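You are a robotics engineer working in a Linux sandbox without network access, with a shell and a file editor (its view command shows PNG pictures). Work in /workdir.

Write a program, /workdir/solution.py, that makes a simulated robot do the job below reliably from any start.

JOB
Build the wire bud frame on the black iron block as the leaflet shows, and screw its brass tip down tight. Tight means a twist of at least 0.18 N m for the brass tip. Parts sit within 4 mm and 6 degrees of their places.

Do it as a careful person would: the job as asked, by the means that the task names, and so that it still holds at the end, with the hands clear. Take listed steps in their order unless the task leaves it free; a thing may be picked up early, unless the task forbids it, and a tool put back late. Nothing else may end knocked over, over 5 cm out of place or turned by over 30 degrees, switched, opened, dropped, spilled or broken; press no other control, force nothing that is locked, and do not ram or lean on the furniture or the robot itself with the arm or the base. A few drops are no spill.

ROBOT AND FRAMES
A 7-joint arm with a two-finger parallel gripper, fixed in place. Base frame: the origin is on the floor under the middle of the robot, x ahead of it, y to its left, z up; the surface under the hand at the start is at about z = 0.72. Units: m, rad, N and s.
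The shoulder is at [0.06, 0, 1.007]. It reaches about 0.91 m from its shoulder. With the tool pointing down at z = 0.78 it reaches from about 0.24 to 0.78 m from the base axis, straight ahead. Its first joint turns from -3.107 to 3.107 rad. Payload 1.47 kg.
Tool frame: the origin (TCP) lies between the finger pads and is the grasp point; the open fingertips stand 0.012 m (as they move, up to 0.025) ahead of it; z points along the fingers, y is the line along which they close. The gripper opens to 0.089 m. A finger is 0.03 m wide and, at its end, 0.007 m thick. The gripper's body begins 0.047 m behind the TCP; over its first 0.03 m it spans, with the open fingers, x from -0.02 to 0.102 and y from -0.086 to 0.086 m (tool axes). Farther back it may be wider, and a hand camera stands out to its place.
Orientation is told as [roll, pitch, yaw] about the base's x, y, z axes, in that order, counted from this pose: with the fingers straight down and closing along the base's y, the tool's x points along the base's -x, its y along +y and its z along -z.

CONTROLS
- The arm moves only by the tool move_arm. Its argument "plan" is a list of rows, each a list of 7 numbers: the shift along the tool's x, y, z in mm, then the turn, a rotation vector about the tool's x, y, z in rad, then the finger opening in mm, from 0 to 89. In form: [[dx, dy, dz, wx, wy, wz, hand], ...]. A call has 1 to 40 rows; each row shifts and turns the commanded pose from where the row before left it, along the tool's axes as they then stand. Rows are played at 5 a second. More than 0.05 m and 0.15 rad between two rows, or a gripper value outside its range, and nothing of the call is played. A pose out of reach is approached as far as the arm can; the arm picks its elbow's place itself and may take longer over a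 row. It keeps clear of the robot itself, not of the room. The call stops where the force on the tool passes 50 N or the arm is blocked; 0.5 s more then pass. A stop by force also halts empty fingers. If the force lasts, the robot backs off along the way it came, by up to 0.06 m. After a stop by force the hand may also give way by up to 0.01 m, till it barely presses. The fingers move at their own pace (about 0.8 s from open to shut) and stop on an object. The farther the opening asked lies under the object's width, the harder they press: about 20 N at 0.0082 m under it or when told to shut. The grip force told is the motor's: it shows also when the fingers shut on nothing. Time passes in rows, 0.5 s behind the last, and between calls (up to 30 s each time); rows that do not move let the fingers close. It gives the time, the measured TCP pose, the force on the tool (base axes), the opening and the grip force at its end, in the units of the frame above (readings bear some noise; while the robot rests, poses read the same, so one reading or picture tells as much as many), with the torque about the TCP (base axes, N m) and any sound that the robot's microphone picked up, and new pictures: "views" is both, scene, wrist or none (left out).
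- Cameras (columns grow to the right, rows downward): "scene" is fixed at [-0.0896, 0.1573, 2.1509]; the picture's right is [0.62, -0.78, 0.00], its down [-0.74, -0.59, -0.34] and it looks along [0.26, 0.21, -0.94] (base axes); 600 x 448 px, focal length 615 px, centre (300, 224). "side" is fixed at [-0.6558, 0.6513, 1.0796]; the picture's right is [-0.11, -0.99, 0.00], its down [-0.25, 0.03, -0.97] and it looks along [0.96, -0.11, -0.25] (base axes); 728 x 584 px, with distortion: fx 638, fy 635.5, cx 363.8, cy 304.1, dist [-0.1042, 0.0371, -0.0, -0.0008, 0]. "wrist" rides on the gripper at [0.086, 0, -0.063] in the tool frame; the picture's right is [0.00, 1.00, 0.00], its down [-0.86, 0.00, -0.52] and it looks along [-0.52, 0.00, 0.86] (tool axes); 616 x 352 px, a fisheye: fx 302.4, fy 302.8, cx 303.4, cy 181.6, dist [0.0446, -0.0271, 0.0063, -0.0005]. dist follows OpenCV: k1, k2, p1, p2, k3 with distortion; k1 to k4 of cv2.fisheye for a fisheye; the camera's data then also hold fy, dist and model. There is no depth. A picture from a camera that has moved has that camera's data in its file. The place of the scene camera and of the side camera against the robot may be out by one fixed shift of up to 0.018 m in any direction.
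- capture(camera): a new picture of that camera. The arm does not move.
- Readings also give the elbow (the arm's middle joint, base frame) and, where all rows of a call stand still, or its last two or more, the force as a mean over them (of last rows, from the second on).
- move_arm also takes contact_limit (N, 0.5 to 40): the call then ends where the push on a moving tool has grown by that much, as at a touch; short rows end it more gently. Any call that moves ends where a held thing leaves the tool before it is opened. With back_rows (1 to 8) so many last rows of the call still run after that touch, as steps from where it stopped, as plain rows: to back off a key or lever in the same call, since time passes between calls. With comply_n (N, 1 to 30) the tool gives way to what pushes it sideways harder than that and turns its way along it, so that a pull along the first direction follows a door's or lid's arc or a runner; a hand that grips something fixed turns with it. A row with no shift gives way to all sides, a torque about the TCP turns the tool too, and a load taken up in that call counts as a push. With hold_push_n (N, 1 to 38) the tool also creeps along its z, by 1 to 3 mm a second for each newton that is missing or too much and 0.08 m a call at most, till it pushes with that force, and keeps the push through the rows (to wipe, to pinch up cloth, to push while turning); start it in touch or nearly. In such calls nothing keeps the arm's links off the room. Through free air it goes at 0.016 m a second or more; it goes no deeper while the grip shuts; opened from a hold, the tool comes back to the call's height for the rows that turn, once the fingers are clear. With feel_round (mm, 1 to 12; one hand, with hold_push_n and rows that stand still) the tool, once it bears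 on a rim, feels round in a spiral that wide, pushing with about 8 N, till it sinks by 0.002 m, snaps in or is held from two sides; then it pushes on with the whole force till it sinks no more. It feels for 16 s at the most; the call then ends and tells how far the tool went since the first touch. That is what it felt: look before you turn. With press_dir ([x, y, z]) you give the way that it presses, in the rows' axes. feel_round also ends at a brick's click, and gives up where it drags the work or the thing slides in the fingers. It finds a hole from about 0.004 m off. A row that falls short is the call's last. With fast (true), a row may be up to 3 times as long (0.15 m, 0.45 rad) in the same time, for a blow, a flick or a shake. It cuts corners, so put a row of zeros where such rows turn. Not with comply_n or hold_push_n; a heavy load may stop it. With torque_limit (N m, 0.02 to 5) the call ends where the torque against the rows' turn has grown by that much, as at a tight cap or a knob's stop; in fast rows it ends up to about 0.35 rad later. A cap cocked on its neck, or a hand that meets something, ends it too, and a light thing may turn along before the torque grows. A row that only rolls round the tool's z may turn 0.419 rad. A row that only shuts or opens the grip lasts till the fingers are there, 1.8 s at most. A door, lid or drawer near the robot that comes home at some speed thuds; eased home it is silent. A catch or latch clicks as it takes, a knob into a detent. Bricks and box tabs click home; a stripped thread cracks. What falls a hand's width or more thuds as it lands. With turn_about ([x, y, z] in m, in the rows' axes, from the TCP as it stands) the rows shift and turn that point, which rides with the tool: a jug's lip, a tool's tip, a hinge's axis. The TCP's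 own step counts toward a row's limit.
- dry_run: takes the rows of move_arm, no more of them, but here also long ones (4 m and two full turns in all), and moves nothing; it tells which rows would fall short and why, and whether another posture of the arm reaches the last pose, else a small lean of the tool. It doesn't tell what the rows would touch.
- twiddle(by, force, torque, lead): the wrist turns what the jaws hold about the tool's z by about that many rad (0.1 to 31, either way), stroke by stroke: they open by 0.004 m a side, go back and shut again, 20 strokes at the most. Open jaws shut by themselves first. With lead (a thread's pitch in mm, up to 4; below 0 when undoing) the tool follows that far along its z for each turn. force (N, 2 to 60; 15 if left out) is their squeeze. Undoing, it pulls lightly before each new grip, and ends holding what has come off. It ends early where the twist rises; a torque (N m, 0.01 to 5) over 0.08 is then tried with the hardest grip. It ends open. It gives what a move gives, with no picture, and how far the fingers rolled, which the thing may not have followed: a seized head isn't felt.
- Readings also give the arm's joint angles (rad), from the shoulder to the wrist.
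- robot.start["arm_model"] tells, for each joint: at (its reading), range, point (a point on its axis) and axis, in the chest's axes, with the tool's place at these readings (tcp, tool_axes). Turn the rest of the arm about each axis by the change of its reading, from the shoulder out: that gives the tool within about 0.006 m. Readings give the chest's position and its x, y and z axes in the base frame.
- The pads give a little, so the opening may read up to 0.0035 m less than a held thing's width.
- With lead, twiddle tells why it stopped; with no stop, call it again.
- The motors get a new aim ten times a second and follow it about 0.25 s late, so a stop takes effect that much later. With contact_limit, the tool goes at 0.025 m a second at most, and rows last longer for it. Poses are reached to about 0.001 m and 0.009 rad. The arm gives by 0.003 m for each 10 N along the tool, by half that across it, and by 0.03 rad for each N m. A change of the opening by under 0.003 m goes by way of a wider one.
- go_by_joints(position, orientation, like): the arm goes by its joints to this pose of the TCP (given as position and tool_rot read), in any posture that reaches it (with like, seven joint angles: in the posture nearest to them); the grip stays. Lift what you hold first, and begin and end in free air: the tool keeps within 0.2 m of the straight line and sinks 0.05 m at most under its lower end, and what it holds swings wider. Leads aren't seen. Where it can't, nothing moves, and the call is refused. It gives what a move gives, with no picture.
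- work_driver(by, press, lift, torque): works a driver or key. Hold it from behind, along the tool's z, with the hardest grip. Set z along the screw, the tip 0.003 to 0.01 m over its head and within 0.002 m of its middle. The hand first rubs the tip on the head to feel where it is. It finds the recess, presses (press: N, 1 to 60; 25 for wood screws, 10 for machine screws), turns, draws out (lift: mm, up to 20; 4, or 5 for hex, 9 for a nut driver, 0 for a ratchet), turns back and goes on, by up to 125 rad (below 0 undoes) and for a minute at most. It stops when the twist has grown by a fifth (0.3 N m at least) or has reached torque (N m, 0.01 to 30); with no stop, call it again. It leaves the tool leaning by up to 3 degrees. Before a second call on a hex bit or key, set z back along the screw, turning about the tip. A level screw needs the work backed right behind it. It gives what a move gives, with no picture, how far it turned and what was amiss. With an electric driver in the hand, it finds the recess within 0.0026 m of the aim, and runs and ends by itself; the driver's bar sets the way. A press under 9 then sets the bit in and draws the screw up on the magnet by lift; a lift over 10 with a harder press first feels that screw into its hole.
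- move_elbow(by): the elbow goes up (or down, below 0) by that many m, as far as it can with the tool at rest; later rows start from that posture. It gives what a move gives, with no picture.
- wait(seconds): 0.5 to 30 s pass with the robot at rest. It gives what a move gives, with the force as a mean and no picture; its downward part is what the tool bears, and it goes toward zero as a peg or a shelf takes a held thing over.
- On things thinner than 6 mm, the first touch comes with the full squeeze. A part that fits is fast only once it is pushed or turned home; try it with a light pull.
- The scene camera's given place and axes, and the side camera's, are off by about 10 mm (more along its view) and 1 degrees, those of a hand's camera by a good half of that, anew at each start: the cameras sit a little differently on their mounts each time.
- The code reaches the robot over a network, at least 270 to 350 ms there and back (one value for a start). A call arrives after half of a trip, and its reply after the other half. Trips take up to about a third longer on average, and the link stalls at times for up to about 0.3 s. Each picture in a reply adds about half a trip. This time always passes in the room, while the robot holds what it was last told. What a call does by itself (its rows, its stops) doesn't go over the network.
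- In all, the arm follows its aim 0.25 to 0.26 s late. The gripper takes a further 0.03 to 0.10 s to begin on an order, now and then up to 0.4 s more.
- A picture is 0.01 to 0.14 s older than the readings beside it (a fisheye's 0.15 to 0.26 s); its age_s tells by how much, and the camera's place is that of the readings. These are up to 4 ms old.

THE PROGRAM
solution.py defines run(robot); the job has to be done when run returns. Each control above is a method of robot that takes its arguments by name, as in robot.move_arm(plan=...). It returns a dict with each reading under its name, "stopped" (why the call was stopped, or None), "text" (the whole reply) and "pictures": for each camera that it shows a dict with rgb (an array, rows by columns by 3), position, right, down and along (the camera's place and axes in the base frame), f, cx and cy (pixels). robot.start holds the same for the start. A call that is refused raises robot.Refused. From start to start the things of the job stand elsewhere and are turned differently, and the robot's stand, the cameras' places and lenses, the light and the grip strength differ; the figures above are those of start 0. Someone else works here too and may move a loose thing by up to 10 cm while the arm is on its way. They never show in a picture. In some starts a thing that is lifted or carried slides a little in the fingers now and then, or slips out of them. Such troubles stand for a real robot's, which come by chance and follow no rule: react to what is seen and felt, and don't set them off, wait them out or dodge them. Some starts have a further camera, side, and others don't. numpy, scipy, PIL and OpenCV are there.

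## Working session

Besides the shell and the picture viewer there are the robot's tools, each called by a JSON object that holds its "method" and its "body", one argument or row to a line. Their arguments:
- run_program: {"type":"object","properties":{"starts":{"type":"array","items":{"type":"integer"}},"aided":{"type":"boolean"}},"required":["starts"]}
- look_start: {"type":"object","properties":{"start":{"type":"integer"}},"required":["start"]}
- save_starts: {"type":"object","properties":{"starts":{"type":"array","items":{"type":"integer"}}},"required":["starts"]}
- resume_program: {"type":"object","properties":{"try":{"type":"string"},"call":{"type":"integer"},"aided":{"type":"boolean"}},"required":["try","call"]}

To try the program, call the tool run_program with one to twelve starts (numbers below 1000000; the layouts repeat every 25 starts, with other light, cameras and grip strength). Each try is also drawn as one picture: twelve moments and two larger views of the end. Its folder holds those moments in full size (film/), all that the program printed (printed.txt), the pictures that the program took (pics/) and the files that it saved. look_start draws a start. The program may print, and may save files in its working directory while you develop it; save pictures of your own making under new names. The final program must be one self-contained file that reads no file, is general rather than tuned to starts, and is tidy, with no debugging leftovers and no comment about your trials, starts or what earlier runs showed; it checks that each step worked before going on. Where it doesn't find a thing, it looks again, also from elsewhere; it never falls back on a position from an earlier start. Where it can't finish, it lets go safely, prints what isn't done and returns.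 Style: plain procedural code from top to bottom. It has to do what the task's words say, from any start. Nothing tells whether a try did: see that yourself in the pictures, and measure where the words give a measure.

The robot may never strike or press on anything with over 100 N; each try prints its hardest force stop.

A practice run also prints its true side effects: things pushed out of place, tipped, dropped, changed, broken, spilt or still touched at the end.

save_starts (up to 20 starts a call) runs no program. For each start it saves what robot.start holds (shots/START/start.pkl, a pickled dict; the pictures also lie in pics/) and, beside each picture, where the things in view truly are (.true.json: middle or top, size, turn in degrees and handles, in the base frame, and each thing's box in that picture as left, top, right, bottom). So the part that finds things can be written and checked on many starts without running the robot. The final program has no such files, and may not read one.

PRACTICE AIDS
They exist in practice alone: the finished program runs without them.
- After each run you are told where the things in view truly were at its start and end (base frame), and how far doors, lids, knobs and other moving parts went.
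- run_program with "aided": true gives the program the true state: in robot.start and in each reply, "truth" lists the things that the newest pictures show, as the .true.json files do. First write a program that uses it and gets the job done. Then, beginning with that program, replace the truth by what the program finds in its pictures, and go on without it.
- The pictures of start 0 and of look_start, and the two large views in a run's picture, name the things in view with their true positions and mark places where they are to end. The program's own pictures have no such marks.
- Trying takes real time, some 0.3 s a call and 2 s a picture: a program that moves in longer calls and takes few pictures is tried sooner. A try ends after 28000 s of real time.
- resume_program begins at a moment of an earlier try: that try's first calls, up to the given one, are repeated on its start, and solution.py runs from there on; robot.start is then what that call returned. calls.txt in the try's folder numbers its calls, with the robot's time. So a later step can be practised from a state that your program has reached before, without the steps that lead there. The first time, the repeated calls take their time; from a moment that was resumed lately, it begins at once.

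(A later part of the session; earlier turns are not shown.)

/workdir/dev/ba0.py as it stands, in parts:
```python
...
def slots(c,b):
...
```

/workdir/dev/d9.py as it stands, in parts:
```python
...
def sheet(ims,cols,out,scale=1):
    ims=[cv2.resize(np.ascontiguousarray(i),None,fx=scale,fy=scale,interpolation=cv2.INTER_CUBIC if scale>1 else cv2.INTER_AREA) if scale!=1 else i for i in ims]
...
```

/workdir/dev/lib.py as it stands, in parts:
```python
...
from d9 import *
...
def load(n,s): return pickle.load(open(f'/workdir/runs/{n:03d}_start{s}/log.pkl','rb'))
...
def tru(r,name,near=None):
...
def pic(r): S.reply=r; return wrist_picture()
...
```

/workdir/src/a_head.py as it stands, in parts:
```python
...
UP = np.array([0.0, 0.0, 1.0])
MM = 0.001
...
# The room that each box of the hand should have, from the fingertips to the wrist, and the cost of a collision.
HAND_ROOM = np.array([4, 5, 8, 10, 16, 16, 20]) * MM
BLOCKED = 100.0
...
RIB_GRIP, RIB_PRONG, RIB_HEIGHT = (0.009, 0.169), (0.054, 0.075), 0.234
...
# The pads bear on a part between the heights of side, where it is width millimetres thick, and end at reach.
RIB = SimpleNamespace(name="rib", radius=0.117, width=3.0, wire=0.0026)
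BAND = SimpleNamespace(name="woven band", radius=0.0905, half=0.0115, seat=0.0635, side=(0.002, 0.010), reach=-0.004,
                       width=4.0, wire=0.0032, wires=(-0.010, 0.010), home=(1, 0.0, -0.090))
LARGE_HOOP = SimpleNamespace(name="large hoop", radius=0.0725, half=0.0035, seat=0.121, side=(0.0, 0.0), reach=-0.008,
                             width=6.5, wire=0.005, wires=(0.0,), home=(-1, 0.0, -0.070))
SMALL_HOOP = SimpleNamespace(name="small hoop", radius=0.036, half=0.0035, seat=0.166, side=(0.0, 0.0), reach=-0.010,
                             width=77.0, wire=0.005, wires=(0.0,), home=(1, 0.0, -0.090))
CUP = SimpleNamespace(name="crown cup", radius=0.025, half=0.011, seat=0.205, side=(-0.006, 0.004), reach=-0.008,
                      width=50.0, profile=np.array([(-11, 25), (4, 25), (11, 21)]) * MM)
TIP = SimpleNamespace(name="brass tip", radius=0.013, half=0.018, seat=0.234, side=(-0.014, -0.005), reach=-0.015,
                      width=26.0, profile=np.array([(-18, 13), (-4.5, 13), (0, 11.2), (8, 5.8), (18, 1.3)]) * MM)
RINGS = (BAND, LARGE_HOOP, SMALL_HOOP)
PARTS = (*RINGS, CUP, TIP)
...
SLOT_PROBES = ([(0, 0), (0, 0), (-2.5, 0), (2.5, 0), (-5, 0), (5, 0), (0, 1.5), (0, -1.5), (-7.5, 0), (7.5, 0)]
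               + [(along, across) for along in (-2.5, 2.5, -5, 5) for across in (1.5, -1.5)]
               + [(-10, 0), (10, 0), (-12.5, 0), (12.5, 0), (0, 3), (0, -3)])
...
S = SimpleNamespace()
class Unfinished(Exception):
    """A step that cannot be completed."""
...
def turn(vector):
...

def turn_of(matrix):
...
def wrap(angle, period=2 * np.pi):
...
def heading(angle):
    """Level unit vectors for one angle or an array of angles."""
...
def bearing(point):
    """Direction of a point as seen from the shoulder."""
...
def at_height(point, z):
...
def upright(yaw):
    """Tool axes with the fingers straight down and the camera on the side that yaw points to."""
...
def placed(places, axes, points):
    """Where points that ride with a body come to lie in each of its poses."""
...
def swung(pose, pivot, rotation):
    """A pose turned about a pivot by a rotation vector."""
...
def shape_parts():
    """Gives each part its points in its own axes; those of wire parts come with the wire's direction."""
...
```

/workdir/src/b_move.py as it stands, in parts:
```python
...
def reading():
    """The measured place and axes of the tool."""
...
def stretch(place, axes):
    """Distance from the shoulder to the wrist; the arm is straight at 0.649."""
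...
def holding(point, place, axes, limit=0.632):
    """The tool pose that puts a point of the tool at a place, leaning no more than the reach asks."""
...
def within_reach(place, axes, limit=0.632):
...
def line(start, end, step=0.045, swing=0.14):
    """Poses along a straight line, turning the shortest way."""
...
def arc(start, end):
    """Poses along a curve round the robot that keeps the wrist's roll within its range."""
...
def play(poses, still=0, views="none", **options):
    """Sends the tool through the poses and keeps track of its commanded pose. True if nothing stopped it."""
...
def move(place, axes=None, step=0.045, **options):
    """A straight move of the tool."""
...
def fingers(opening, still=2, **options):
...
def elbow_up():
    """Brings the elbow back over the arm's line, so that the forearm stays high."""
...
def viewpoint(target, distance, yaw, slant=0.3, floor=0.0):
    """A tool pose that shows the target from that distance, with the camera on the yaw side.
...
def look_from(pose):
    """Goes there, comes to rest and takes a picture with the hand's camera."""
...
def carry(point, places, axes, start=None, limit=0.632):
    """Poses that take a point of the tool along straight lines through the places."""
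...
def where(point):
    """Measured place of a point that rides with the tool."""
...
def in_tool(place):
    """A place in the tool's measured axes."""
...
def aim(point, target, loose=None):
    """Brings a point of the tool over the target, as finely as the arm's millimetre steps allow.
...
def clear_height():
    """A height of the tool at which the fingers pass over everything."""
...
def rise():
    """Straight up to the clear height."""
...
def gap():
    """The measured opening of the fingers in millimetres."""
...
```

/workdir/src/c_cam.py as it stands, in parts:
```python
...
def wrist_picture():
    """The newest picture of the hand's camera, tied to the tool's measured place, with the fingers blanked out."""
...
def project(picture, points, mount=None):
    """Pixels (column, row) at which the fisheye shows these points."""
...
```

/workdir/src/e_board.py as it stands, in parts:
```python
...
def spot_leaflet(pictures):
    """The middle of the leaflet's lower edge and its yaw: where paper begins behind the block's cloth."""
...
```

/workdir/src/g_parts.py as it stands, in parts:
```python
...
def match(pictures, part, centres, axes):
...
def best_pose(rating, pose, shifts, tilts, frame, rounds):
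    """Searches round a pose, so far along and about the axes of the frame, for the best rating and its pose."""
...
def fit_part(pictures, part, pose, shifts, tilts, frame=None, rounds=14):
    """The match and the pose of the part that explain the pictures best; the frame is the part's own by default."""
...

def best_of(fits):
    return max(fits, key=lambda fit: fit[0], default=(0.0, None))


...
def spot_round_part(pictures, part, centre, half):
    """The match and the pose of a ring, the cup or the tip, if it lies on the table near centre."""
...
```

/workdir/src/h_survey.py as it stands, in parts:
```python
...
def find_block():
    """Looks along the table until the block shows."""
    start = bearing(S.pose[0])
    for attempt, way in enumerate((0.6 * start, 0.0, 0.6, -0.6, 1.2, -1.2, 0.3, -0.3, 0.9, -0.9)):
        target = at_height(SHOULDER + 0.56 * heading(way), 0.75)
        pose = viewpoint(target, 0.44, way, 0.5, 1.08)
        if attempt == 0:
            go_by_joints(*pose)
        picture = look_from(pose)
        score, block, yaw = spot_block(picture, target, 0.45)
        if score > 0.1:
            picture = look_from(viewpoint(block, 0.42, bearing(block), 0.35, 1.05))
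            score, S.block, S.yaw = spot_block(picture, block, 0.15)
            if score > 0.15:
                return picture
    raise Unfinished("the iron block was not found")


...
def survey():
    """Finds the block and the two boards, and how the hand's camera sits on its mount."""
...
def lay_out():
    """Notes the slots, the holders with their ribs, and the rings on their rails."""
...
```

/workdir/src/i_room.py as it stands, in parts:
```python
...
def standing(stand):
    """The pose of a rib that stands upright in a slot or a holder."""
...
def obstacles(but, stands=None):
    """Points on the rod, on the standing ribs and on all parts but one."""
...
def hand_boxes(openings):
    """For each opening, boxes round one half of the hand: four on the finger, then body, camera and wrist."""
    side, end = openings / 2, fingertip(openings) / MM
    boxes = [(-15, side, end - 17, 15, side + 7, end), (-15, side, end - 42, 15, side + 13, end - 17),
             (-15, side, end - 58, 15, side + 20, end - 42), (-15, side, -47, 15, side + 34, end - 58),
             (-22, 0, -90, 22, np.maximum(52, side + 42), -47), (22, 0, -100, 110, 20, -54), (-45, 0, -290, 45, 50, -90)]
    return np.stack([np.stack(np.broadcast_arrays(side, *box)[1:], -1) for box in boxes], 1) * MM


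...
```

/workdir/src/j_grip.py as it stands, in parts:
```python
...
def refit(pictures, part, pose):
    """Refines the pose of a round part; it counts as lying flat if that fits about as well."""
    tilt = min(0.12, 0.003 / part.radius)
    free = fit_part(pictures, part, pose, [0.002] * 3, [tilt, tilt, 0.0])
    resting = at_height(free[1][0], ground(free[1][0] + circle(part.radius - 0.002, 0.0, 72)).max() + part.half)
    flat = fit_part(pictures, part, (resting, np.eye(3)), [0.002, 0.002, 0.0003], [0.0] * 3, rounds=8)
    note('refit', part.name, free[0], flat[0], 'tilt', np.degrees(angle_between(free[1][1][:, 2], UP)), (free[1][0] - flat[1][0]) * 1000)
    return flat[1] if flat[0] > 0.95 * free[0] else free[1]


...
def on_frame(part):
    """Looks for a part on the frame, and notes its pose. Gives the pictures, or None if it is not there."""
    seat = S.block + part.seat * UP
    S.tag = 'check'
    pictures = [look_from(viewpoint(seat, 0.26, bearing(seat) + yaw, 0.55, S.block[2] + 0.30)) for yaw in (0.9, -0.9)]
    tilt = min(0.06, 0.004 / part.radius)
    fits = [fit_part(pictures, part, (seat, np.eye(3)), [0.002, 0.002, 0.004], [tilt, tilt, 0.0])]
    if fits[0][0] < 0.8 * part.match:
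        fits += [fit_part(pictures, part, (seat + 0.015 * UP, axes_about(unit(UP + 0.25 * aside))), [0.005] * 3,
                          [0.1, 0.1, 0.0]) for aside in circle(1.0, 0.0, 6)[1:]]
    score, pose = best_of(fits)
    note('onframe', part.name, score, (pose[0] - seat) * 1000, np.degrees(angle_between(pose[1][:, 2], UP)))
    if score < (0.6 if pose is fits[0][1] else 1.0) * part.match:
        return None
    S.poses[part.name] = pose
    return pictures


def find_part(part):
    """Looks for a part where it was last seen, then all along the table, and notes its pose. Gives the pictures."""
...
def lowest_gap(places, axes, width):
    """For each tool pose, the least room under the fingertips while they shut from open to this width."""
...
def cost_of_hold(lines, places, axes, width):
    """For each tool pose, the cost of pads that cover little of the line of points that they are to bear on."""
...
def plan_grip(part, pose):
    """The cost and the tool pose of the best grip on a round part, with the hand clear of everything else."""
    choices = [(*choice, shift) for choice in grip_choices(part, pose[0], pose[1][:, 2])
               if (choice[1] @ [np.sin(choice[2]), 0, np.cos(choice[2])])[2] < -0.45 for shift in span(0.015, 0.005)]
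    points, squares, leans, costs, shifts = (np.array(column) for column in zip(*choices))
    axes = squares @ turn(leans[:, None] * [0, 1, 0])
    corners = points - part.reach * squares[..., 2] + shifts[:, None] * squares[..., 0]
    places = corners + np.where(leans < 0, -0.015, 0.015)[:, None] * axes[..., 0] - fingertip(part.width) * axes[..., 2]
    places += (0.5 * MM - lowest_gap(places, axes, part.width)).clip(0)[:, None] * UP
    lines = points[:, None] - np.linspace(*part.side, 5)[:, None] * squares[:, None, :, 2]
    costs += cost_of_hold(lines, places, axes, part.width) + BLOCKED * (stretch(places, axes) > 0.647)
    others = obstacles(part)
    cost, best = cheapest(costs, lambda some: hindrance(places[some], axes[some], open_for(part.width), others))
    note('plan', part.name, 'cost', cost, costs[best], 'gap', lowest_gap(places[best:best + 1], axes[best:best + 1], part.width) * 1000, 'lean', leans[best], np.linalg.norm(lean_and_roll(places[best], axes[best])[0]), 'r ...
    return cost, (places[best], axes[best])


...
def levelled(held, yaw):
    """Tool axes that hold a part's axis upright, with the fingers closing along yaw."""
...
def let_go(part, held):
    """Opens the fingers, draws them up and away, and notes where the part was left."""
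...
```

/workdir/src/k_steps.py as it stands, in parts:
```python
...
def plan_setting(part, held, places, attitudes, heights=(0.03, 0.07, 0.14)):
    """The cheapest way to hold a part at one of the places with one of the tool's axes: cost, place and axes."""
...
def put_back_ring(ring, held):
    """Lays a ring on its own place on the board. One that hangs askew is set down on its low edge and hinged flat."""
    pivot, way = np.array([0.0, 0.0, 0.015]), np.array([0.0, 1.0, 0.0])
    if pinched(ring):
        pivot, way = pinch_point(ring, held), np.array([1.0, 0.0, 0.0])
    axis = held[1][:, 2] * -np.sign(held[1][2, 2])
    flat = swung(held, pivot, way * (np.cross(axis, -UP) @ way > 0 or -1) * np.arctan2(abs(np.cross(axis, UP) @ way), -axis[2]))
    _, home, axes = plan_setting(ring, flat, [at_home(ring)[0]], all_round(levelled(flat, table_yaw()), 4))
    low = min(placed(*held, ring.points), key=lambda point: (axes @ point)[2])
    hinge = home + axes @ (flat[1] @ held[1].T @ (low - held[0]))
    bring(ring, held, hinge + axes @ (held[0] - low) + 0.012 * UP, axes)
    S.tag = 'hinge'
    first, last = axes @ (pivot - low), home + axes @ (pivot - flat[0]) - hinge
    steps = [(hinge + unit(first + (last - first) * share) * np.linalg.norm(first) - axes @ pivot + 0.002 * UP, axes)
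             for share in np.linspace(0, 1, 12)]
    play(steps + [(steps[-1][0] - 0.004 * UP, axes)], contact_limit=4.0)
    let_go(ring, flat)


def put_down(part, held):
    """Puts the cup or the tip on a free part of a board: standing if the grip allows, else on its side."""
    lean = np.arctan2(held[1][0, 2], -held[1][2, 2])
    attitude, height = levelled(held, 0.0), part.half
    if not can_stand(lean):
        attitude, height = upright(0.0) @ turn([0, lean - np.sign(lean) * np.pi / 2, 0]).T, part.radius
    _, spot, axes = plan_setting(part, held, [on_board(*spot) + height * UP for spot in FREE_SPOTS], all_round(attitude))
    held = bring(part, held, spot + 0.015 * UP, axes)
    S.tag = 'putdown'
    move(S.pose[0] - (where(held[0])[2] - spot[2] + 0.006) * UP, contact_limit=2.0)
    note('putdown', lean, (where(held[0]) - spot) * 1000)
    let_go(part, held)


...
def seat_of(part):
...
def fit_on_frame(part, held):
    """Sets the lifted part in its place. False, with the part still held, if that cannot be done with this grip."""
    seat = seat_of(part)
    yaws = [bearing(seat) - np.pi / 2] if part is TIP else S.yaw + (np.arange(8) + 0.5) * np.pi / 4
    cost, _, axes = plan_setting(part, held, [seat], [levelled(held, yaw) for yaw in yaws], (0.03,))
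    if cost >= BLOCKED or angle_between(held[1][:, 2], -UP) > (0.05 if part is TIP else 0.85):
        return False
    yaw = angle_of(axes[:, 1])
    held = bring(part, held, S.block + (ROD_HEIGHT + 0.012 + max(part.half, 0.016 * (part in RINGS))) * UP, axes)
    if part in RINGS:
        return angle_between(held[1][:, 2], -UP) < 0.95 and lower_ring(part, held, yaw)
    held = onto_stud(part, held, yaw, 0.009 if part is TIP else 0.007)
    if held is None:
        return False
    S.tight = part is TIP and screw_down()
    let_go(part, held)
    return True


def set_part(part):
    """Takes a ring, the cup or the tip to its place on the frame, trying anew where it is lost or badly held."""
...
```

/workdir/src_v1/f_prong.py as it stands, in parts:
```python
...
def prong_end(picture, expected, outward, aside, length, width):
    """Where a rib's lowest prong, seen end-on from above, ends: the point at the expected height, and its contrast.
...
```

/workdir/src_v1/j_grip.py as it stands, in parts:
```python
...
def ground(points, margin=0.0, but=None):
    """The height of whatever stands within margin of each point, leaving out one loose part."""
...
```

```bash
cd /workdir && python3 - <<'E'
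def sub(f,a,b,cnt=1):
    s=open(f).read(); assert a in s,(f,a); open(f,'w').write(s.replace(a,b,cnt))
f='src/k_steps.py'
sub(f,'''    axis = held[1][:, 2] * -np.sign(held[1][2, 2])
    flat = swung(held, pivot, way * (np.cross(axis, -UP) @ way > 0 or -1) * np.arctan2(abs(np.cross(axis, UP) @ way), -axis[2]))
''','''    flat = swung(held, pivot, way * np.arctan2(np.cross(UP, held[1][:, 2]) @ way, -held[1][2, 2]))
''')
sub(f,"np.pi / 2, 0]).T, part.radius","np.pi / 2, 0]), part.radius")
sub(f,"axes)], contact_limit=4.0)\n    let_go(ring","axes)], contact_limit=6.0)\n    let_go(ring")
f='src/a_head.py'
sub(f,"width=4.0, wire","match=0.5, width=4.0, wire")
sub(f,"width=6.5, wire","match=0.6, width=6.5, wire")
sub(f,"width=77.0, wire","match=0.6, width=77.0, wire")
sub(f,"width=50.0, prof","match=0.6, width=50.0, prof")
sub(f,"width=26.0, prof","match=0.6, width=26.0, prof")
E
cat > src/l_ribs.py <<'E'


# ---------------------------------------------------------------- the ribs

def on_rib(foot, axes, offsets):
    """A point of a rib, given its foot and the axes of a tool that would grip it squarely."""
    return foot + offsets[0] * axes[:, 0] - offsets[1] * axes[:, 2]


def rib_tilt(stand, doubt):
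    """Looks at a slot or a holder; gives how far the rib in it tilts outward, or None if there is none."""
    axes = upright(stand.yaw)
    pictures = [look_from(within_reach(at_height(on_rib(stand.foot, axes, RIB_GRIP), clear_height()), axes))]
    expected = on_rib(stand.foot, axes, RIB_PRONG)
    seen, contrast = prong_end(pictures[0], expected + 0.003 * axes[:, 0], axes[:, 0], axes[:, 1], 0.012, 0.006)
    note('look', (seen - expected) @ axes * 1000, contrast)
    tilt = float((seen - expected) @ axes[:, 0] / 0.062)
    if contrast > 0.85 and not doubt:
        return tilt
    pose = standing(stand)
    S.tag = 'doubt'
    ways = [bearing(pose[0]) + wrap(stand.yaw + side - bearing(pose[0])) for side in (0.9, -0.9)]
    pictures = [look_from(viewpoint(pose[0], 0.3, way, 0.7, clear_height())) for way in ways]
    score, found = best_of(fit_part(pictures, RIB, swung(pose, stand.foot, guess * pose[1][:, 1]), [0.001] * 3,
                                    [0.03, 0.03, 0.05], (stand.foot, pose[1])) for guess in (0.0, 0.08, 0.16))
    note('doubt', score, np.degrees(turn_of(pose[1].T @ found[1])))
    return float(found[1][:, 2] @ pose[1][:, 0]) if score > RIB.match else None


def grip_rib(foot, axes):
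    """Comes down over a standing rib and shuts the fingers on it."""
    S.opening = 28.0
    place = on_rib(foot, axes, RIB_GRIP)
    play(arc(S.pose, within_reach(at_height(place, clear_height()), axes)))
    elbow_up()
    S.tag = 'down'
    if not play(carry(np.zeros(3), [place], axes, limit=0.642)):
        return False
    S.tag = 'closed'
    fingers(0.0, 3, views="wrist")
    return 1.5 < gap() < 5.0


def let_go_of_rib():
    fingers(16.0, 2)
    rise()


def stands_upright(stand, doubt=False):
    """Checks that a rib stands in a slot or a holder, and rights it if it is wedged. False if it is not there."""
    axes = upright(stand.yaw)
    for _ in range(4):
        S.tag = 'over'
        tilt = rib_tilt(stand, doubt)
        stand.filled = tilt is not None
        if tilt is None or abs(tilt) < 0.045:
            return stand.filled
        if grip_rib(stand.foot, turn(heading(stand.yaw + np.pi / 2) * tilt) @ axes):
            S.tag = 'right'
            play(line(S.pose, within_reach(on_rib(stand.foot, axes, RIB_GRIP), axes, 0.642), 0.006))
        let_go_of_rib()
    raise Unfinished("a rib does not stand upright")


def held_prong():
    """Where the held rib's lowest prong ends, along the tool's x; None if it is not seen."""
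    place, axes = reading()
    expected = place + axes @ np.array([RIB_PRONG[0] - RIB_GRIP[0], 0.0, RIB_GRIP[1] - RIB_PRONG[1]])
    seen, contrast = prong_end(wrist_picture(), expected, axes[:, 0], axes[:, 1], 0.014, 0.002)
    note('prong', (in_tool(seen) - in_tool(expected)) * 1000, contrast)
    return in_tool(seen)[0] if contrast > 0.6 else None


def carry_rib(foot, stand):
    """Lifts the gripped rib and brings it just over a slot or a holder, a little outward of it."""
    beside = stand.foot + stand.depth * UP + 0.025 * heading(stand.yaw)
    high = S.block[2] + RIB_HEIGHT + 0.011
    S.tag = 'lift'
    poses = line(S.pose, (S.pose[0] + 0.024 * UP, S.pose[1]), 0.008)
    poses += carry(foot, [at_height(where(foot), high)], S.pose[1], poses[-1])
    poses += arc(poses[-1], holding(foot, at_height(beside, high), upright(stand.yaw)))
    poses += carry(foot, [beside + 0.016 * UP], upright(stand.yaw), poses[-1], 0.64)
    if not play(poses, still=3, views="wrist") or gap() < 1.0:
        raise Lost


def push_home(foot, stand, least_gap):
    """Lowers the rib's foot onto a slot, and home if it goes in. Gives how deep it first got."""
    mouth = stand.foot[2] + stand.depth
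    S.tag = 'push'
    move(S.pose[0] - (where(foot)[2] - stand.foot[2] + 0.004) * UP, contact_limit=3.0)
    depth = mouth - where(foot)[2]
    if gap() < least_gap:
        raise Lost
    if 0.005 < depth < stand.depth - 0.003:
        move(S.pose[0] - (stand.depth - depth) * UP, contact_limit=6.0)
    return depth


def insert_rib(foot, slid, stand):
    """Feels for the slot with the rib's foot and pushes it home.

    slid is how far the prong has been seen to shift outward in the fingers.
    """
    outward, aside = heading(stand.yaw), heading(stand.yaw + np.pi / 2)
    sag = 0.0
    for along, across in SLOT_PROBES:
        shift = 1.6 * (slid - 0.26 * sag) * (abs(slid) > 0.7 * MM) + along * MM
        point = foot + [shift, 0.0, sag]
        axes = turn(aside * max(0.0, shift - 0.002) / RIB_GRIP[1]) @ upright(stand.yaw)
        target = stand.foot + stand.depth * UP + across * MM * aside
        S.tag = 'aim'
        play(carry(point, [target + (0.005 if sag else 0.012) * UP], axes, limit=0.643), still=2)
        aim(point, target, outward)
        miss = target - where(point)
        depth = push_home(foot, stand, 1.0)
        note('probe', along, across, 'slid', slid * 1000, 'shift', shift * 1000, 'miss', np.array([miss @ outward, miss @ aside]) * 1000, 'depth', depth * 1000, gap())
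        if depth > 0.005:
            return
        sag = max(0.1 * MM, 0.5 * MM - depth)
        S.tag = 'back'
        move(S.pose[0] + 0.005 * UP)
    raise Unfinished("a rib does not go into its slot")


def move_rib(source, target):
    """Takes the rib from one slot or holder to another. Where it falls on the way, that is noted."""
    for attempt in range(4):
        if not stands_upright(source, attempt > 0):
            break
        S.fallen = source.foot
        if grip_rib(source.foot, upright(source.yaw)):
            foot, before = in_tool(source.foot) * [1, 0, 1], held_prong()
            try:
                carry_rib(foot, target)
                now = held_prong()
                insert_rib(foot, 0.0 if before is None or now is None else now - before, target)
            except Lost:
                note('LOST', S.reply['text'].splitlines()[-1][:50], S.reply['position'], [(t['centre'], t['tilt']) for t in S.reply.get('truth') or [] if t['name'] == 'wire rib' and t['tilt'] > 2])
                S.fallen = where(foot)
            else:
                S.tag = 'open'
                source.filled, S.fallen = False, target.foot
                let_go_of_rib()
                stands_upright(target)
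                return
        let_go_of_rib()
    else:
        raise Unfinished("a rib could not be carried to its slot")


def set_ribs():
    """Fills the slots from the far side to the near one, each from the next holder on its own side."""
    for _ in range(24):
        if sum(stand.filled for stand in S.slots + S.holders) < len(S.slots):
            recover_rib()
        empty = [index for index, slot in enumerate(S.slots) if not slot.filled]
        if not empty:
            return
        full = [index for index, holder in enumerate(S.holders) if holder.filled]
        if full:
            move_rib(S.holders[min(full, key=lambda index: ((index - empty[0]) % 2, index))], S.slots[empty[0]])
    raise Unfinished("not all ribs stand in their slots")
E
cat > src/m_fallen.py <<'E'


def recover_rib():
    raise Unfinished("a rib has fallen")
E
cat > src/z_run.py <<'E'


# ---------------------------------------------------------------- the job

def find_small_parts():
    """Makes sure that the places of the cup and the tip are known, so that the hand can keep clear of them."""
    for part in (CUP, TIP):
        if part.name not in S.poses:
            find_part(part)


def run(robot):
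    S.robot, S.reply, S.opening, S.mount, S.poses = robot, robot.start, 89.0, np.zeros(6), {}
    S.pose = reading()
    shape_parts()
    try:
        survey()
        lay_out()
        set_ribs()
        find_small_parts()
        for part in PARTS:
            set_part(part)
        print("done")
    except Unfinished as trouble:
        note('UNFINISHED', trouble)
        print("Not done:", trouble)
E
sed -i 's/RIB = SimpleNamespace(name="rib", radius=0.117, /RIB = SimpleNamespace(name="rib", radius=0.117, match=0.45, /' src/a_head.py
sed -i 's/        target = at_height(SHOULDER + 0.56/        target = at_height(SHOULDER + 0.56/' src/h_survey.py
cat > dev/u1.py <<'E'
exec(open('dev/lib.py').read())
def note(*a): print(' '.join(np.array2string(x, precision=2, suppress_small=True) if isinstance(x, np.ndarray) else f'{x:.3f}' if isinstance(x, (float,np.floating)) else str(x) for x in a))
def setup(L):
    i=min(30,len(L)-1);vars(S).update(L[i]['state']);S.poses={}
    ps=[pic(r) for r in L[:12] if r.get('pictures') and r['tag'] is None]
    sc,S.leaflet=spot_leaflet(ps);lay_out()
    S.pose=within_reach(at_height(S.block,1.05),upright(bearing(S.block)))
if __name__=='__main__':
  L=load(17,int(sys.argv[1]));setup(L)
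  for st in S.slots: st.filled=True
  for st in S.holders: st.filled=False
  for part,nm in ((CUP,'crown cup'),(TIP,'brass tip')):
    t=[tru(r,nm) for r in L if tru(r,nm)][0];S.poses[part.name]=(np.array(t['centre']),np.eye(3));print(nm,t['tilt'])
  for part in PARTS:
    t0=time.time();cost,grip=plan_grip(part,S.poses[part.name])
    c,R=S.poses.pop(part.name);held=(grip[1].T@(c-grip[0]),grip[1].T@R)
    seat=seat_of(part)
    yaws = [bearing(seat) - np.pi / 2] if part is TIP else S.yaw + (np.arange(8) + 0.5) * np.pi / 4
    plan_setting(part, held, [seat], [levelled(held, yaw) for yaw in yaws], (0.03,))
    S.poses[part.name]=(seat,np.eye(3));print('   %.1fs'%(time.time()-t0),held[0]*1000)
E
for s in 0 12; do python3 dev/u1.py $s; done
```

```text
crown cup 0
brass tip 24
plan woven band cost 0.637 0.494 gap [7.07] lean 0.000 0.000 roll -0.420
setting woven band 118.764 [285.63 505.66 813.55] roll -0.024
   0.6s [ -0.   -90.5   20.05]
plan large hoop cost 1.993 1.241 gap [0.5] lean 0.000 0.250 roll -0.248
setting large hoop 5.000 [285.63 505.66 871.05] roll -0.024
   1.6s [ -5.   -69.27  37.96]
plan small hoop cost 0.583 0.116 gap [4.29] lean 0.500 0.500 roll 0.168
setting small hoop 7.476 [285.63 505.66 916.05] roll 0.762
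   0.8s [-5.82 -0.    9.54]
plan crown cup cost 0.521 0.235 gap [2.95] lean 0.000 0.000 roll 0.910
setting crown cup 3.019 [285.63 505.66 955.05] roll -0.024
   1.0s [ 0.    0.   14.12]
plan brass tip cost 3.147 2.473 gap [0.5] lean 0.000 0.000 roll 0.678
setting brass tip 3.000 [285.63 505.66 984.05] roll 0.000
   0.8s [ 0.   0.  11.9]
crown cup 13
brass tip 0
plan woven band cost 0.568 0.167 gap [7.07] lean 0.000 0.000 roll -0.889
setting woven band 118.889 [571.92 297.46 813.28] roll -0.280
   0.6s [ -0.   -90.5   20.05]
plan large hoop cost 2.339 1.600 gap [6.2] lean 0.000 0.000 roll -0.561
setting large hoop 8.892 [571.92 297.46 870.78] roll -0.280
   1.5s [  0.  -72.5  16.2]
plan small hoop cost 0.534 0.116 gap [4.29] lean 0.500 0.500 roll -0.461
setting small hoop 7.218 [571.92 297.46 915.78] roll -0.280
   0.8s [-5.82 -0.    9.54]
plan crown cup cost 0.555 0.235 gap [7.22] lean 0.000 0.000 roll 0.643
setting crown cup 3.224 [571.92 297.46 954.78] roll -0.280
   1.0s [ 0.    0.   14.12]
plan brass tip cost 9.557 8.996 gap [3.22] lean 0.900 0.900 roll 0.068
setting brass tip 3.823 [571.92 297.46 983.78] roll 0.000
   0.7s [-3.25  0.   15.03]
```

```bash
cd /workdir && cat > dev/u2.py <<'E'
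exec(open('dev/u1.py').read().split("if __name__")[0])
for s in (0,2,12):
  L=load(17,s);setup(L)
  for st in S.slots: st.filled=True
  for st in S.holders: st.filled=False
  for r in L:
    if r['tag']=='lower' and r['call'][1].get('contact_limit') :
        pl,ax=rd(r);P=obstacles(None);loc=(P-pl)@ax;loc[:,1]=np.abs(loc[:,1]);g=gap()
        out=[]
        for box in hand_boxes(np.array([g+12]))[0]:
            b=np.maximum(box[:3]-loc,loc-box[3:]).max(1);k=b.argmin();out.append((round(b[k]*1000),(loc[k]*1000).round().tolist()) if b[k]<.004 else round(b[k]*1000))
        print(s,round(g),r['stopped'] is not None,out,r['wrist_force'])
E
python3 dev/u2.py
```

```text
0 4 False [11, 9, 8, (3, [-18.0, 43.0, -38.0]), (-5, [-17.0, 46.0, -56.0]), 15, 13] [-0.2, 0.0, 1.7]
0 7 False [7, 5, 13, 18, 20, 39, 41] [-0.1, -0.6, 0.5]
0 77 False [8, 12, 26, 28, (1, [18.0, 0.0, -46.0]), 8, 44] [-0.4, -0.1, 0.7]
2 4 False [12, 10, 9, 4, (-3, [19.0, 46.0, -50.0]), 16, 12] [-0.5, 0.1, 0.7]
2 7 False [(4, [19.0, 20.0, 22.0]), 8, 17, 24, 26, 44, 50] [1.1, 0.7, 0.9]
2 77 False [10, 16, 27, 28, 10, 17, 53] [-0.2, 0.6, 1.1]
12 4 False [13, 11, 9, (4, [-19.0, 45.0, -49.0]), (-4, [-17.0, 48.0, -56.0]), 17, 14] [1.2, 0.6, -0.3]
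12 7 False [6, 5, 13, 18, 20, 40, 42] [-0.2, -0.7, 1.3]
12 77 True [9, 16, 28, 29, 14, 21, 57] [0.5, 0.2, 1.4]
```

```bash
cd /workdir && python3 - <<'E'
def sub(f,a,b,cnt=1):
    s=open(f).read(); assert a in s,(f,a); open(f,'w').write(s.replace(a,b,cnt))
sub('src/a_head.py',"[4, 5, 8, 10, 16, 16, 20]","[4, 5, 8, 10, 14, 14, 16, 20]")
sub('src/i_room.py','''             (-22, 0, -90, 22, np.maximum(52, side + 42), -47), (22, 0, -100, 110, 20, -54), (-45, 0, -290, 45, 50, -90)]''',
'''             (-13, 0, -90, 13, np.maximum(52, side + 42), -47), (-22, 0, -90, 22, 40, -47),
             (22, 0, -100, 110, 20, -54), (-45, 0, -290, 45, 50, -90)]''')
sub('src/i_room.py',"four on the finger, then body, camera and wrist","four on the finger, knuckle, body, camera, wrist")
sub('src/j_grip.py','''    places += (0.5 * MM - lowest_gap(places, axes, part.width)).clip(0)[:, None] * UP
    lines = points[:, None] - np.linspace(*part.side, 5)[:, None] * squares[:, None, :, 2]
    costs += cost_of_hold(lines, places, axes, part.width) + BLOCKED * (stretch(places, axes) > 0.647)
''','''    lines = points[:, None] - np.linspace(*part.side, 5)[:, None] * squares[:, None, :, 2]
    under = lowest_gap(places, axes, part.width)
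    clear, touching = (places + (room - under).clip(0)[:, None] * UP for room in (2.5 * MM, 0.3 * MM))
    holds = np.array([cost_of_hold(lines, clear, axes, part.width), cost_of_hold(lines, touching, axes, part.width) + 2])
    places = np.where(holds.argmin(0)[:, None], touching, clear)
    costs += holds.min(0) + BLOCKED * (stretch(places, axes) > 0.647)
''')
sub('src/k_steps.py',"    if cost >= BLOCKED or angle","    if (cost >= BLOCKED and part is not BAND) or angle")
E
for s in 0 2 6; do python3 dev/u1.py $s; done; ./mk.sh src/z_run.py
```

```text
crown cup 0
brass tip 24
plan woven band cost 0.637 0.494 gap [7.07] lean 0.000 0.000 roll -0.420
setting woven band 115.014 [285.63 505.66 813.55] roll -0.024
   0.9s [ -0.   -90.5   20.05]
plan large hoop cost 1.930 0.311 gap [2.5] lean 0.000 0.250 roll -1.015
setting large hoop 3.439 [285.63 505.66 871.05] roll -0.024
   1.7s [  0.   -69.98  35.16]
plan small hoop cost 0.583 0.116 gap [4.29] lean 0.500 0.500 roll 0.168
setting small hoop 8.289 [285.63 505.66 916.05] roll 0.762
   0.7s [-5.82 -0.    9.54]
plan crown cup cost 0.521 0.235 gap [2.95] lean 0.000 0.000 roll 0.910
setting crown cup 3.019 [285.63 505.66 955.05] roll -0.024
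   0.9s [ 0.    0.   14.12]
plan brass tip cost 3.203 2.910 gap [6.95] lean -0.100 0.100 roll 0.331
setting brass tip 3.530 [285.63 505.66 984.05] roll 0.000
   0.7s [ 3.55 -0.   10.43]
crown cup 0
brass tip 24
plan woven band cost 0.656 0.131 gap [7.07] lean 0.000 0.000 roll -0.978
setting woven band 115.103 [660.93 -24.38 813.34] roll -0.234
   0.7s [  0.   -90.5   20.05]
plan large hoop cost 1.612 0.953 gap [2.5] lean 0.000 0.250 roll 0.155
setting large hoop 3.563 [660.93 -24.38 870.84] roll -0.234
   1.3s [ 0.   69.44 37.31]
plan small hoop cost 0.527 0.116 gap [4.29] lean 0.500 0.500 roll -0.530
setting small hoop 8.091 [660.93 -24.38 915.84] roll -0.234
   0.8s [-5.82 -0.    9.54]
plan crown cup cost 3.612 2.995 gap [3.16] lean 0.200 0.200 roll 0.055
setting crown cup 3.224 [660.93 -24.38 954.84] roll -0.234
   0.7s [-8.51  0.   15.27]
plan brass tip cost 4.759 3.909 gap [7.16] lean 0.200 0.200 roll -0.584
setting brass tip 4.036 [660.93 -24.38 983.84] roll 0.000
   0.7s [-7.12 -0.   10.65]
crown cup 0
brass tip 89
plan woven band cost 0.643 0.137 gap [7.07] lean 0.000 0.000 roll -0.964
setting woven band 115.026 [518.18 399.74 812.92] roll -0.101
   0.7s [  0.   -90.5   20.05]
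plan large hoop cost 1.630 0.890 gap [2.5] lean 0.000 0.250 roll 0.211
setting large hoop 3.536 [518.18 399.74 870.42] roll -0.101
   1.3s [-0.   69.47 37.18]
plan small hoop cost 0.525 0.116 gap [4.29] lean 0.500 0.500 roll -0.517
setting small hoop 8.361 [518.18 399.74 915.42] roll -0.887
   0.8s [-5.82 -0.    9.54]
plan crown cup cost 2.393 0.335 gap [3.58] lean 0.000 0.000 roll -2.374
setting crown cup 3.081 [518.18 399.74 954.42] roll -0.101
   1.8s [-5.    0.   14.12]
plan brass tip cost 7.975 6.858 gap [0.3] lean 0.100 0.100 roll 0.195
setting brass tip 3.052 [518.18 399.74 983.42] roll 0.000
   0.9s [ 1.25  0.   12.64]
```

```bash
cd /workdir && cat > dev/u3.py <<'E'
exec(open('dev/u1.py').read().split("if __name__")[0])
NM={'woven band':'woven wire band','large hoop':'large twisted hoop','small hoop':'small twisted hoop','crown cup':'crown cup','brass tip':'brass tip'}
for s in map(int,sys.argv[1:]):
  L=load(17,s);setup(L);k=0
  for i,r in enumerate(L):
    if r['tag']=='check' and r.get('pictures') and L[i-1]['tag']=='check' and L[i-1].get('pictures'):
        part=PARTS[k];k+=1;ps=[pic(L[i-1]),pic(r)];tilt=min(.06,.004/part.radius)
        sc,pose=fit_part(ps,part,(seat_of(part),np.eye(3)),[.002,.002,.004],[tilt,tilt,0]);t=tru(r,NM[part.name])
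        nx=[round(fit_part(ps,q,(seat_of(q),np.eye(3)),[.002,.002,.004],[.05,.05,0])[0],2) for q in PARTS[k:k+1]]
        print(s,'check',part.name,'%.2f'%sc,(pose[0]-seat_of(part))*1000,'true',(np.array(t['centre'])-seat_of(part))*1000,'absent next',nx)
    if r['tag']=='stereo' and r.get('pictures') and L[i-1]['tag']=='stereo' and L[i-1].get('pictures') and L[i+1]['tag']=='hover':
        part=PARTS[k];ps=[pic(L[i-1]),pic(r)];t=tru(r,NM[part.name]);c=np.array(t['centre'])
        t0=time.time();sc,pose=spot_round_part(ps,part,c,part.radius+.11)
        print(s,'stereo',part.name,'%.2f'%sc,(pose[0]-c)*1000,'%.1fs'%(time.time()-t0))
E
(python3 dev/u3.py 0 12 > /tmp/a & python3 dev/u3.py 2 13 >/tmp/b; wait; cat /tmp/a /tmp/b) 2>&1
```

```text
0 stereo woven band 0.71 [-0.66  0.12  0.64] 3.2s
0 check woven band 0.52 [-0.25  1.24 -0.26] true [-0.63  0.34 -0.55] absent next [0.33]
0 stereo large hoop 0.88 [-0.76  0.96  0.04] 1.5s
0 check large hoop 0.71 [ 0.46 -2.31 -0.72] true [ 0.37 -2.66 -0.05] absent next [0.39]
0 stereo small hoop 0.79 [-0.29  0.92 -0.4 ] 1.8s
0 check small hoop 0.71 [-0.28  0.39  1.54] true [-0.63 -0.66 -0.05] absent next [0.28]
0 stereo crown cup 0.94 [ 0.06  1.12 -0.52] 3.1s
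0 check crown cup 0.82 [ 0.01 -0.04 -0.39] true [-0.63 -0.66 -0.05] absent next [0.1]
0 stereo brass tip 0.77 [-0.35  0.58 -0.14] 4.7s
0 stereo brass tip 0.69 [-0.2   0.28  0.65] 4.1s
0 check brass tip 0.81 [-0.05 -0.2   0.  ] true [ 0.37 -0.66 -0.05] absent next []
12 stereo woven band 0.71 [ 0.48 -0.66 -0.21] 3.9s
12 check woven band 0.54 [-2.31 -1.21 -0.32] true [-2.92 -0.46 -0.28] absent next [0.35]
12 stereo large hoop 0.88 [ 0.96  0.27 -0.9 ] 1.5s
12 check large hoop 0.70 [-1.38 -0.29 -0.01] true [-1.92 -0.46  0.22] absent next [0.37]
12 stereo small hoop 0.85 [ 0.98 -0.62  0.13] 1.7s
12 check small hoop 0.70 [-1.14 -1.11  0.07] true [-1.92 -0.46  0.22] absent next [0.29]
12 stereo crown cup 0.81 [ 0.45 -0.5   0.2 ] 3.4s
12 check crown cup 0.84 [-0.82  0.07 -0.33] true [-0.92  0.54  0.22] absent next [0.02]
12 stereo brass tip 0.96 [-0.63  0.31  0.19] 3.9s
12 stereo brass tip 0.85 [-0.67  0.32  4.46] 4.3s
12 stereo brass tip 0.84 [-0.62 -0.12  5.05] 4.2s
12 stereo brass tip 0.87 [-0.42  0.63  3.45] 4.4s
12 stereo brass tip 0.84 [-0.44  1.1   4.41] 3.8s
12 stereo brass tip 0.88 [-0.23  0.3   2.85] 3.7s
12 stereo brass tip 0.86 [-0.33  1.26  3.98] 4.0s
2 stereo woven band 0.69 [-0.79 -0.01  0.59] 3.2s
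2 check woven band 0.54 [-2.91 -0.16  0.27] true [-1.93 -0.62 -0.34] absent next [0.36]
2 stereo large hoop 0.84 [-0.46  0.06 -0.33] 1.9s
2 check large hoop 0.70 [-2.06 -2.19  0.12] true [-1.93 -1.62  0.16] absent next [0.37]
2 stereo small hoop 0.82 [-0.41  0.54 -0.09] 1.3s
2 check small hoop 0.66 [0.94 0.01 0.91] true [1.07 0.38 0.16] absent next [0.51]
2 stereo crown cup 0.95 [-0.17  0.03 -0.53] 3.1s
2 stereo crown cup 0.95 [-0.24  0.1  -0.33] 3.1s
2 check crown cup 0.65 [1.13 0.31 4.  ] true [ 1.07 -0.62  0.16] absent next [0.02]
2 stereo brass tip 0.81 [ 1.58  2.44 -2.13] 4.2s
2 stereo brass tip 0.78 [-0.67  1.71 -0.05] 4.2s
2 check brass tip 0.87 [ 0.4  -0.18 -0.39] true [ 0.07 -0.62  0.16] absent next []
13 stereo woven band 0.60 [-0.32 -1.55  0.13] 3.2s
13 check woven band 0.50 [-0.91 -0.71  1.49] true [-0.74 -0.25  0.07] absent next [0.33]
13 stereo large hoop 0.83 [ 0.16 -0.42 -0.18] 1.6s
13 check large hoop 0.66 [0.48 0.98 0.19] true [0.26 1.75 0.57] absent next [0.34]
13 stereo small hoop 0.79 [-0.79 -0.61 -0.68] 1.8s
13 check small hoop 0.72 [-0.23  1.09 -0.68] true [-0.74  1.75  0.57] absent next [0.3]
13 stereo crown cup 0.91 [ 0.25 -0.85 -0.52] 3.1s
13 check crown cup 0.85 [-0.2   0.68 -0.96] true [0.26 0.75 0.57] absent next [0.0]
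13 stereo brass tip 0.85 [ 1.15  0.19 -1.2 ] 3.6s
13 stereo brass tip 0.84 [ 0.85  0.3  -1.01] 4.0s
13 stereo brass tip 0.71 [ 0.9  -0.97 -1.73] 4.0s
13 stereo brass tip 0.45 [-0.82 -0.64 -0.34] 3.7s
13 stereo brass tip 0.47 [ 1.18  9.06 16.55] 4.1s
13 stereo brass tip 0.45 [-0.54 -0.16  0.6 ] 4.1s
13 stereo brass tip 0.48 [ 0.72  8.39 14.59] 4.1s
13 stereo brass tip 0.44 [-0.22  3.17  6.09] 3.5s
13 stereo brass tip 0.48 [ 0.85  9.57 16.44] 3.4s
```

```bash
cd /workdir && cat > dev/u4.py <<'E'
exec(open('dev/u1.py').read().split("if __name__")[0])
ims=[]
for s in (13,12):
  L=load(17,s);setup(L)
  I=[i for i,r in enumerate(L) if r['tag']=='stereo' and r.get('pictures')][-2:]
  for i in I:
    p=pic(L[i]);t=tru(L[i],'brass tip');u,v=project(p,np.array(t['centre'])).round().astype(int);print(t['centre'],t['tilt'],u,v)
    ims+=[bgr(p)[v-40:v+40,u-50:u+50],np.dstack([(p['brass']*255).astype(np.uint8)]*3)[v-40:v+40,u-50:u+50]]
sheet(ims,4,'v/a.png',3)
E
python3 dev/u4.py
```

```text
[0.667, 0.105, 0.733] 90 304 172
[0.667, 0.105, 0.733] 90 313 160
[0.853, -0.111, 0.733] 90 303 164
[0.853, -0.111, 0.733] 90 315 162
```

View /workdir/v/a.png

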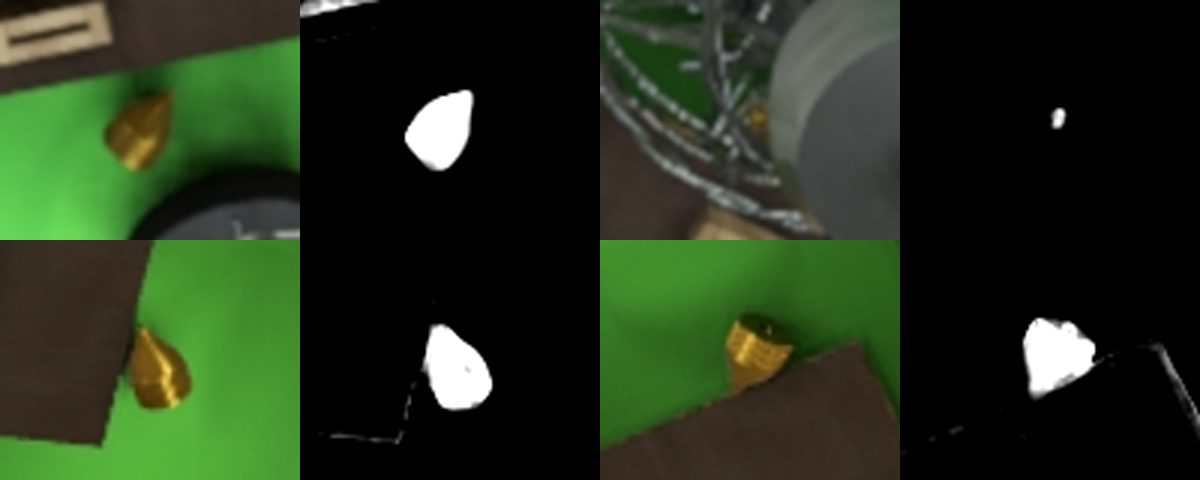

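```bash
cd /workdir && python3 - <<'E'
def sub(f,a,b,cnt=1):
    s=open(f).read(); assert a in s,(f,a); open(f,'w').write(s.replace(a,b,cnt))
sub('src/g_parts.py','''def best_of(fits)''','''def fit_resting(pictures, part, pose, shifts, tilts, rounds=14):
    """Like fit_part, for a part that is likely to touch the ground and cannot be in it."""
    def rating(centres, axes):
        points = placed(centres, axes, part.points[::2])
        over = (points[..., 2] - ground(points, -MM)).min(1) - getattr(part, "wire", 0.0) / 2
        return match(pictures, part, centres, axes) - 20 * (np.abs(over) - MM).clip(0, 0.005)

    return best_pose(rating, pose, shifts, tilts, pose, rounds)


def best_of(fits)''')
sub('src/j_grip.py',"free = fit_part(pictures, part, pose, [0.002]","free = fit_resting(pictures, part, pose, [0.002]")
sub('src/j_grip.py','''    if fits[0][0] < 0.8 * part.match:''','''    if fits[0][0] < 0.95 * part.match:''')
sub('src/j_grip.py',"(0.6 if pose is fits[0][1] else 1.0)","(0.83 if pose is fits[0][1] else 1.0)")
sub('src/a_head.py',"match=0.6, width=26.0","match=0.5, width=26.0")
sub('src/a_head.py',"match=0.6, width=50.0","match=0.62, width=50.0")
E
./mk.sh src/z_run.py
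```

```text
(no output)
```

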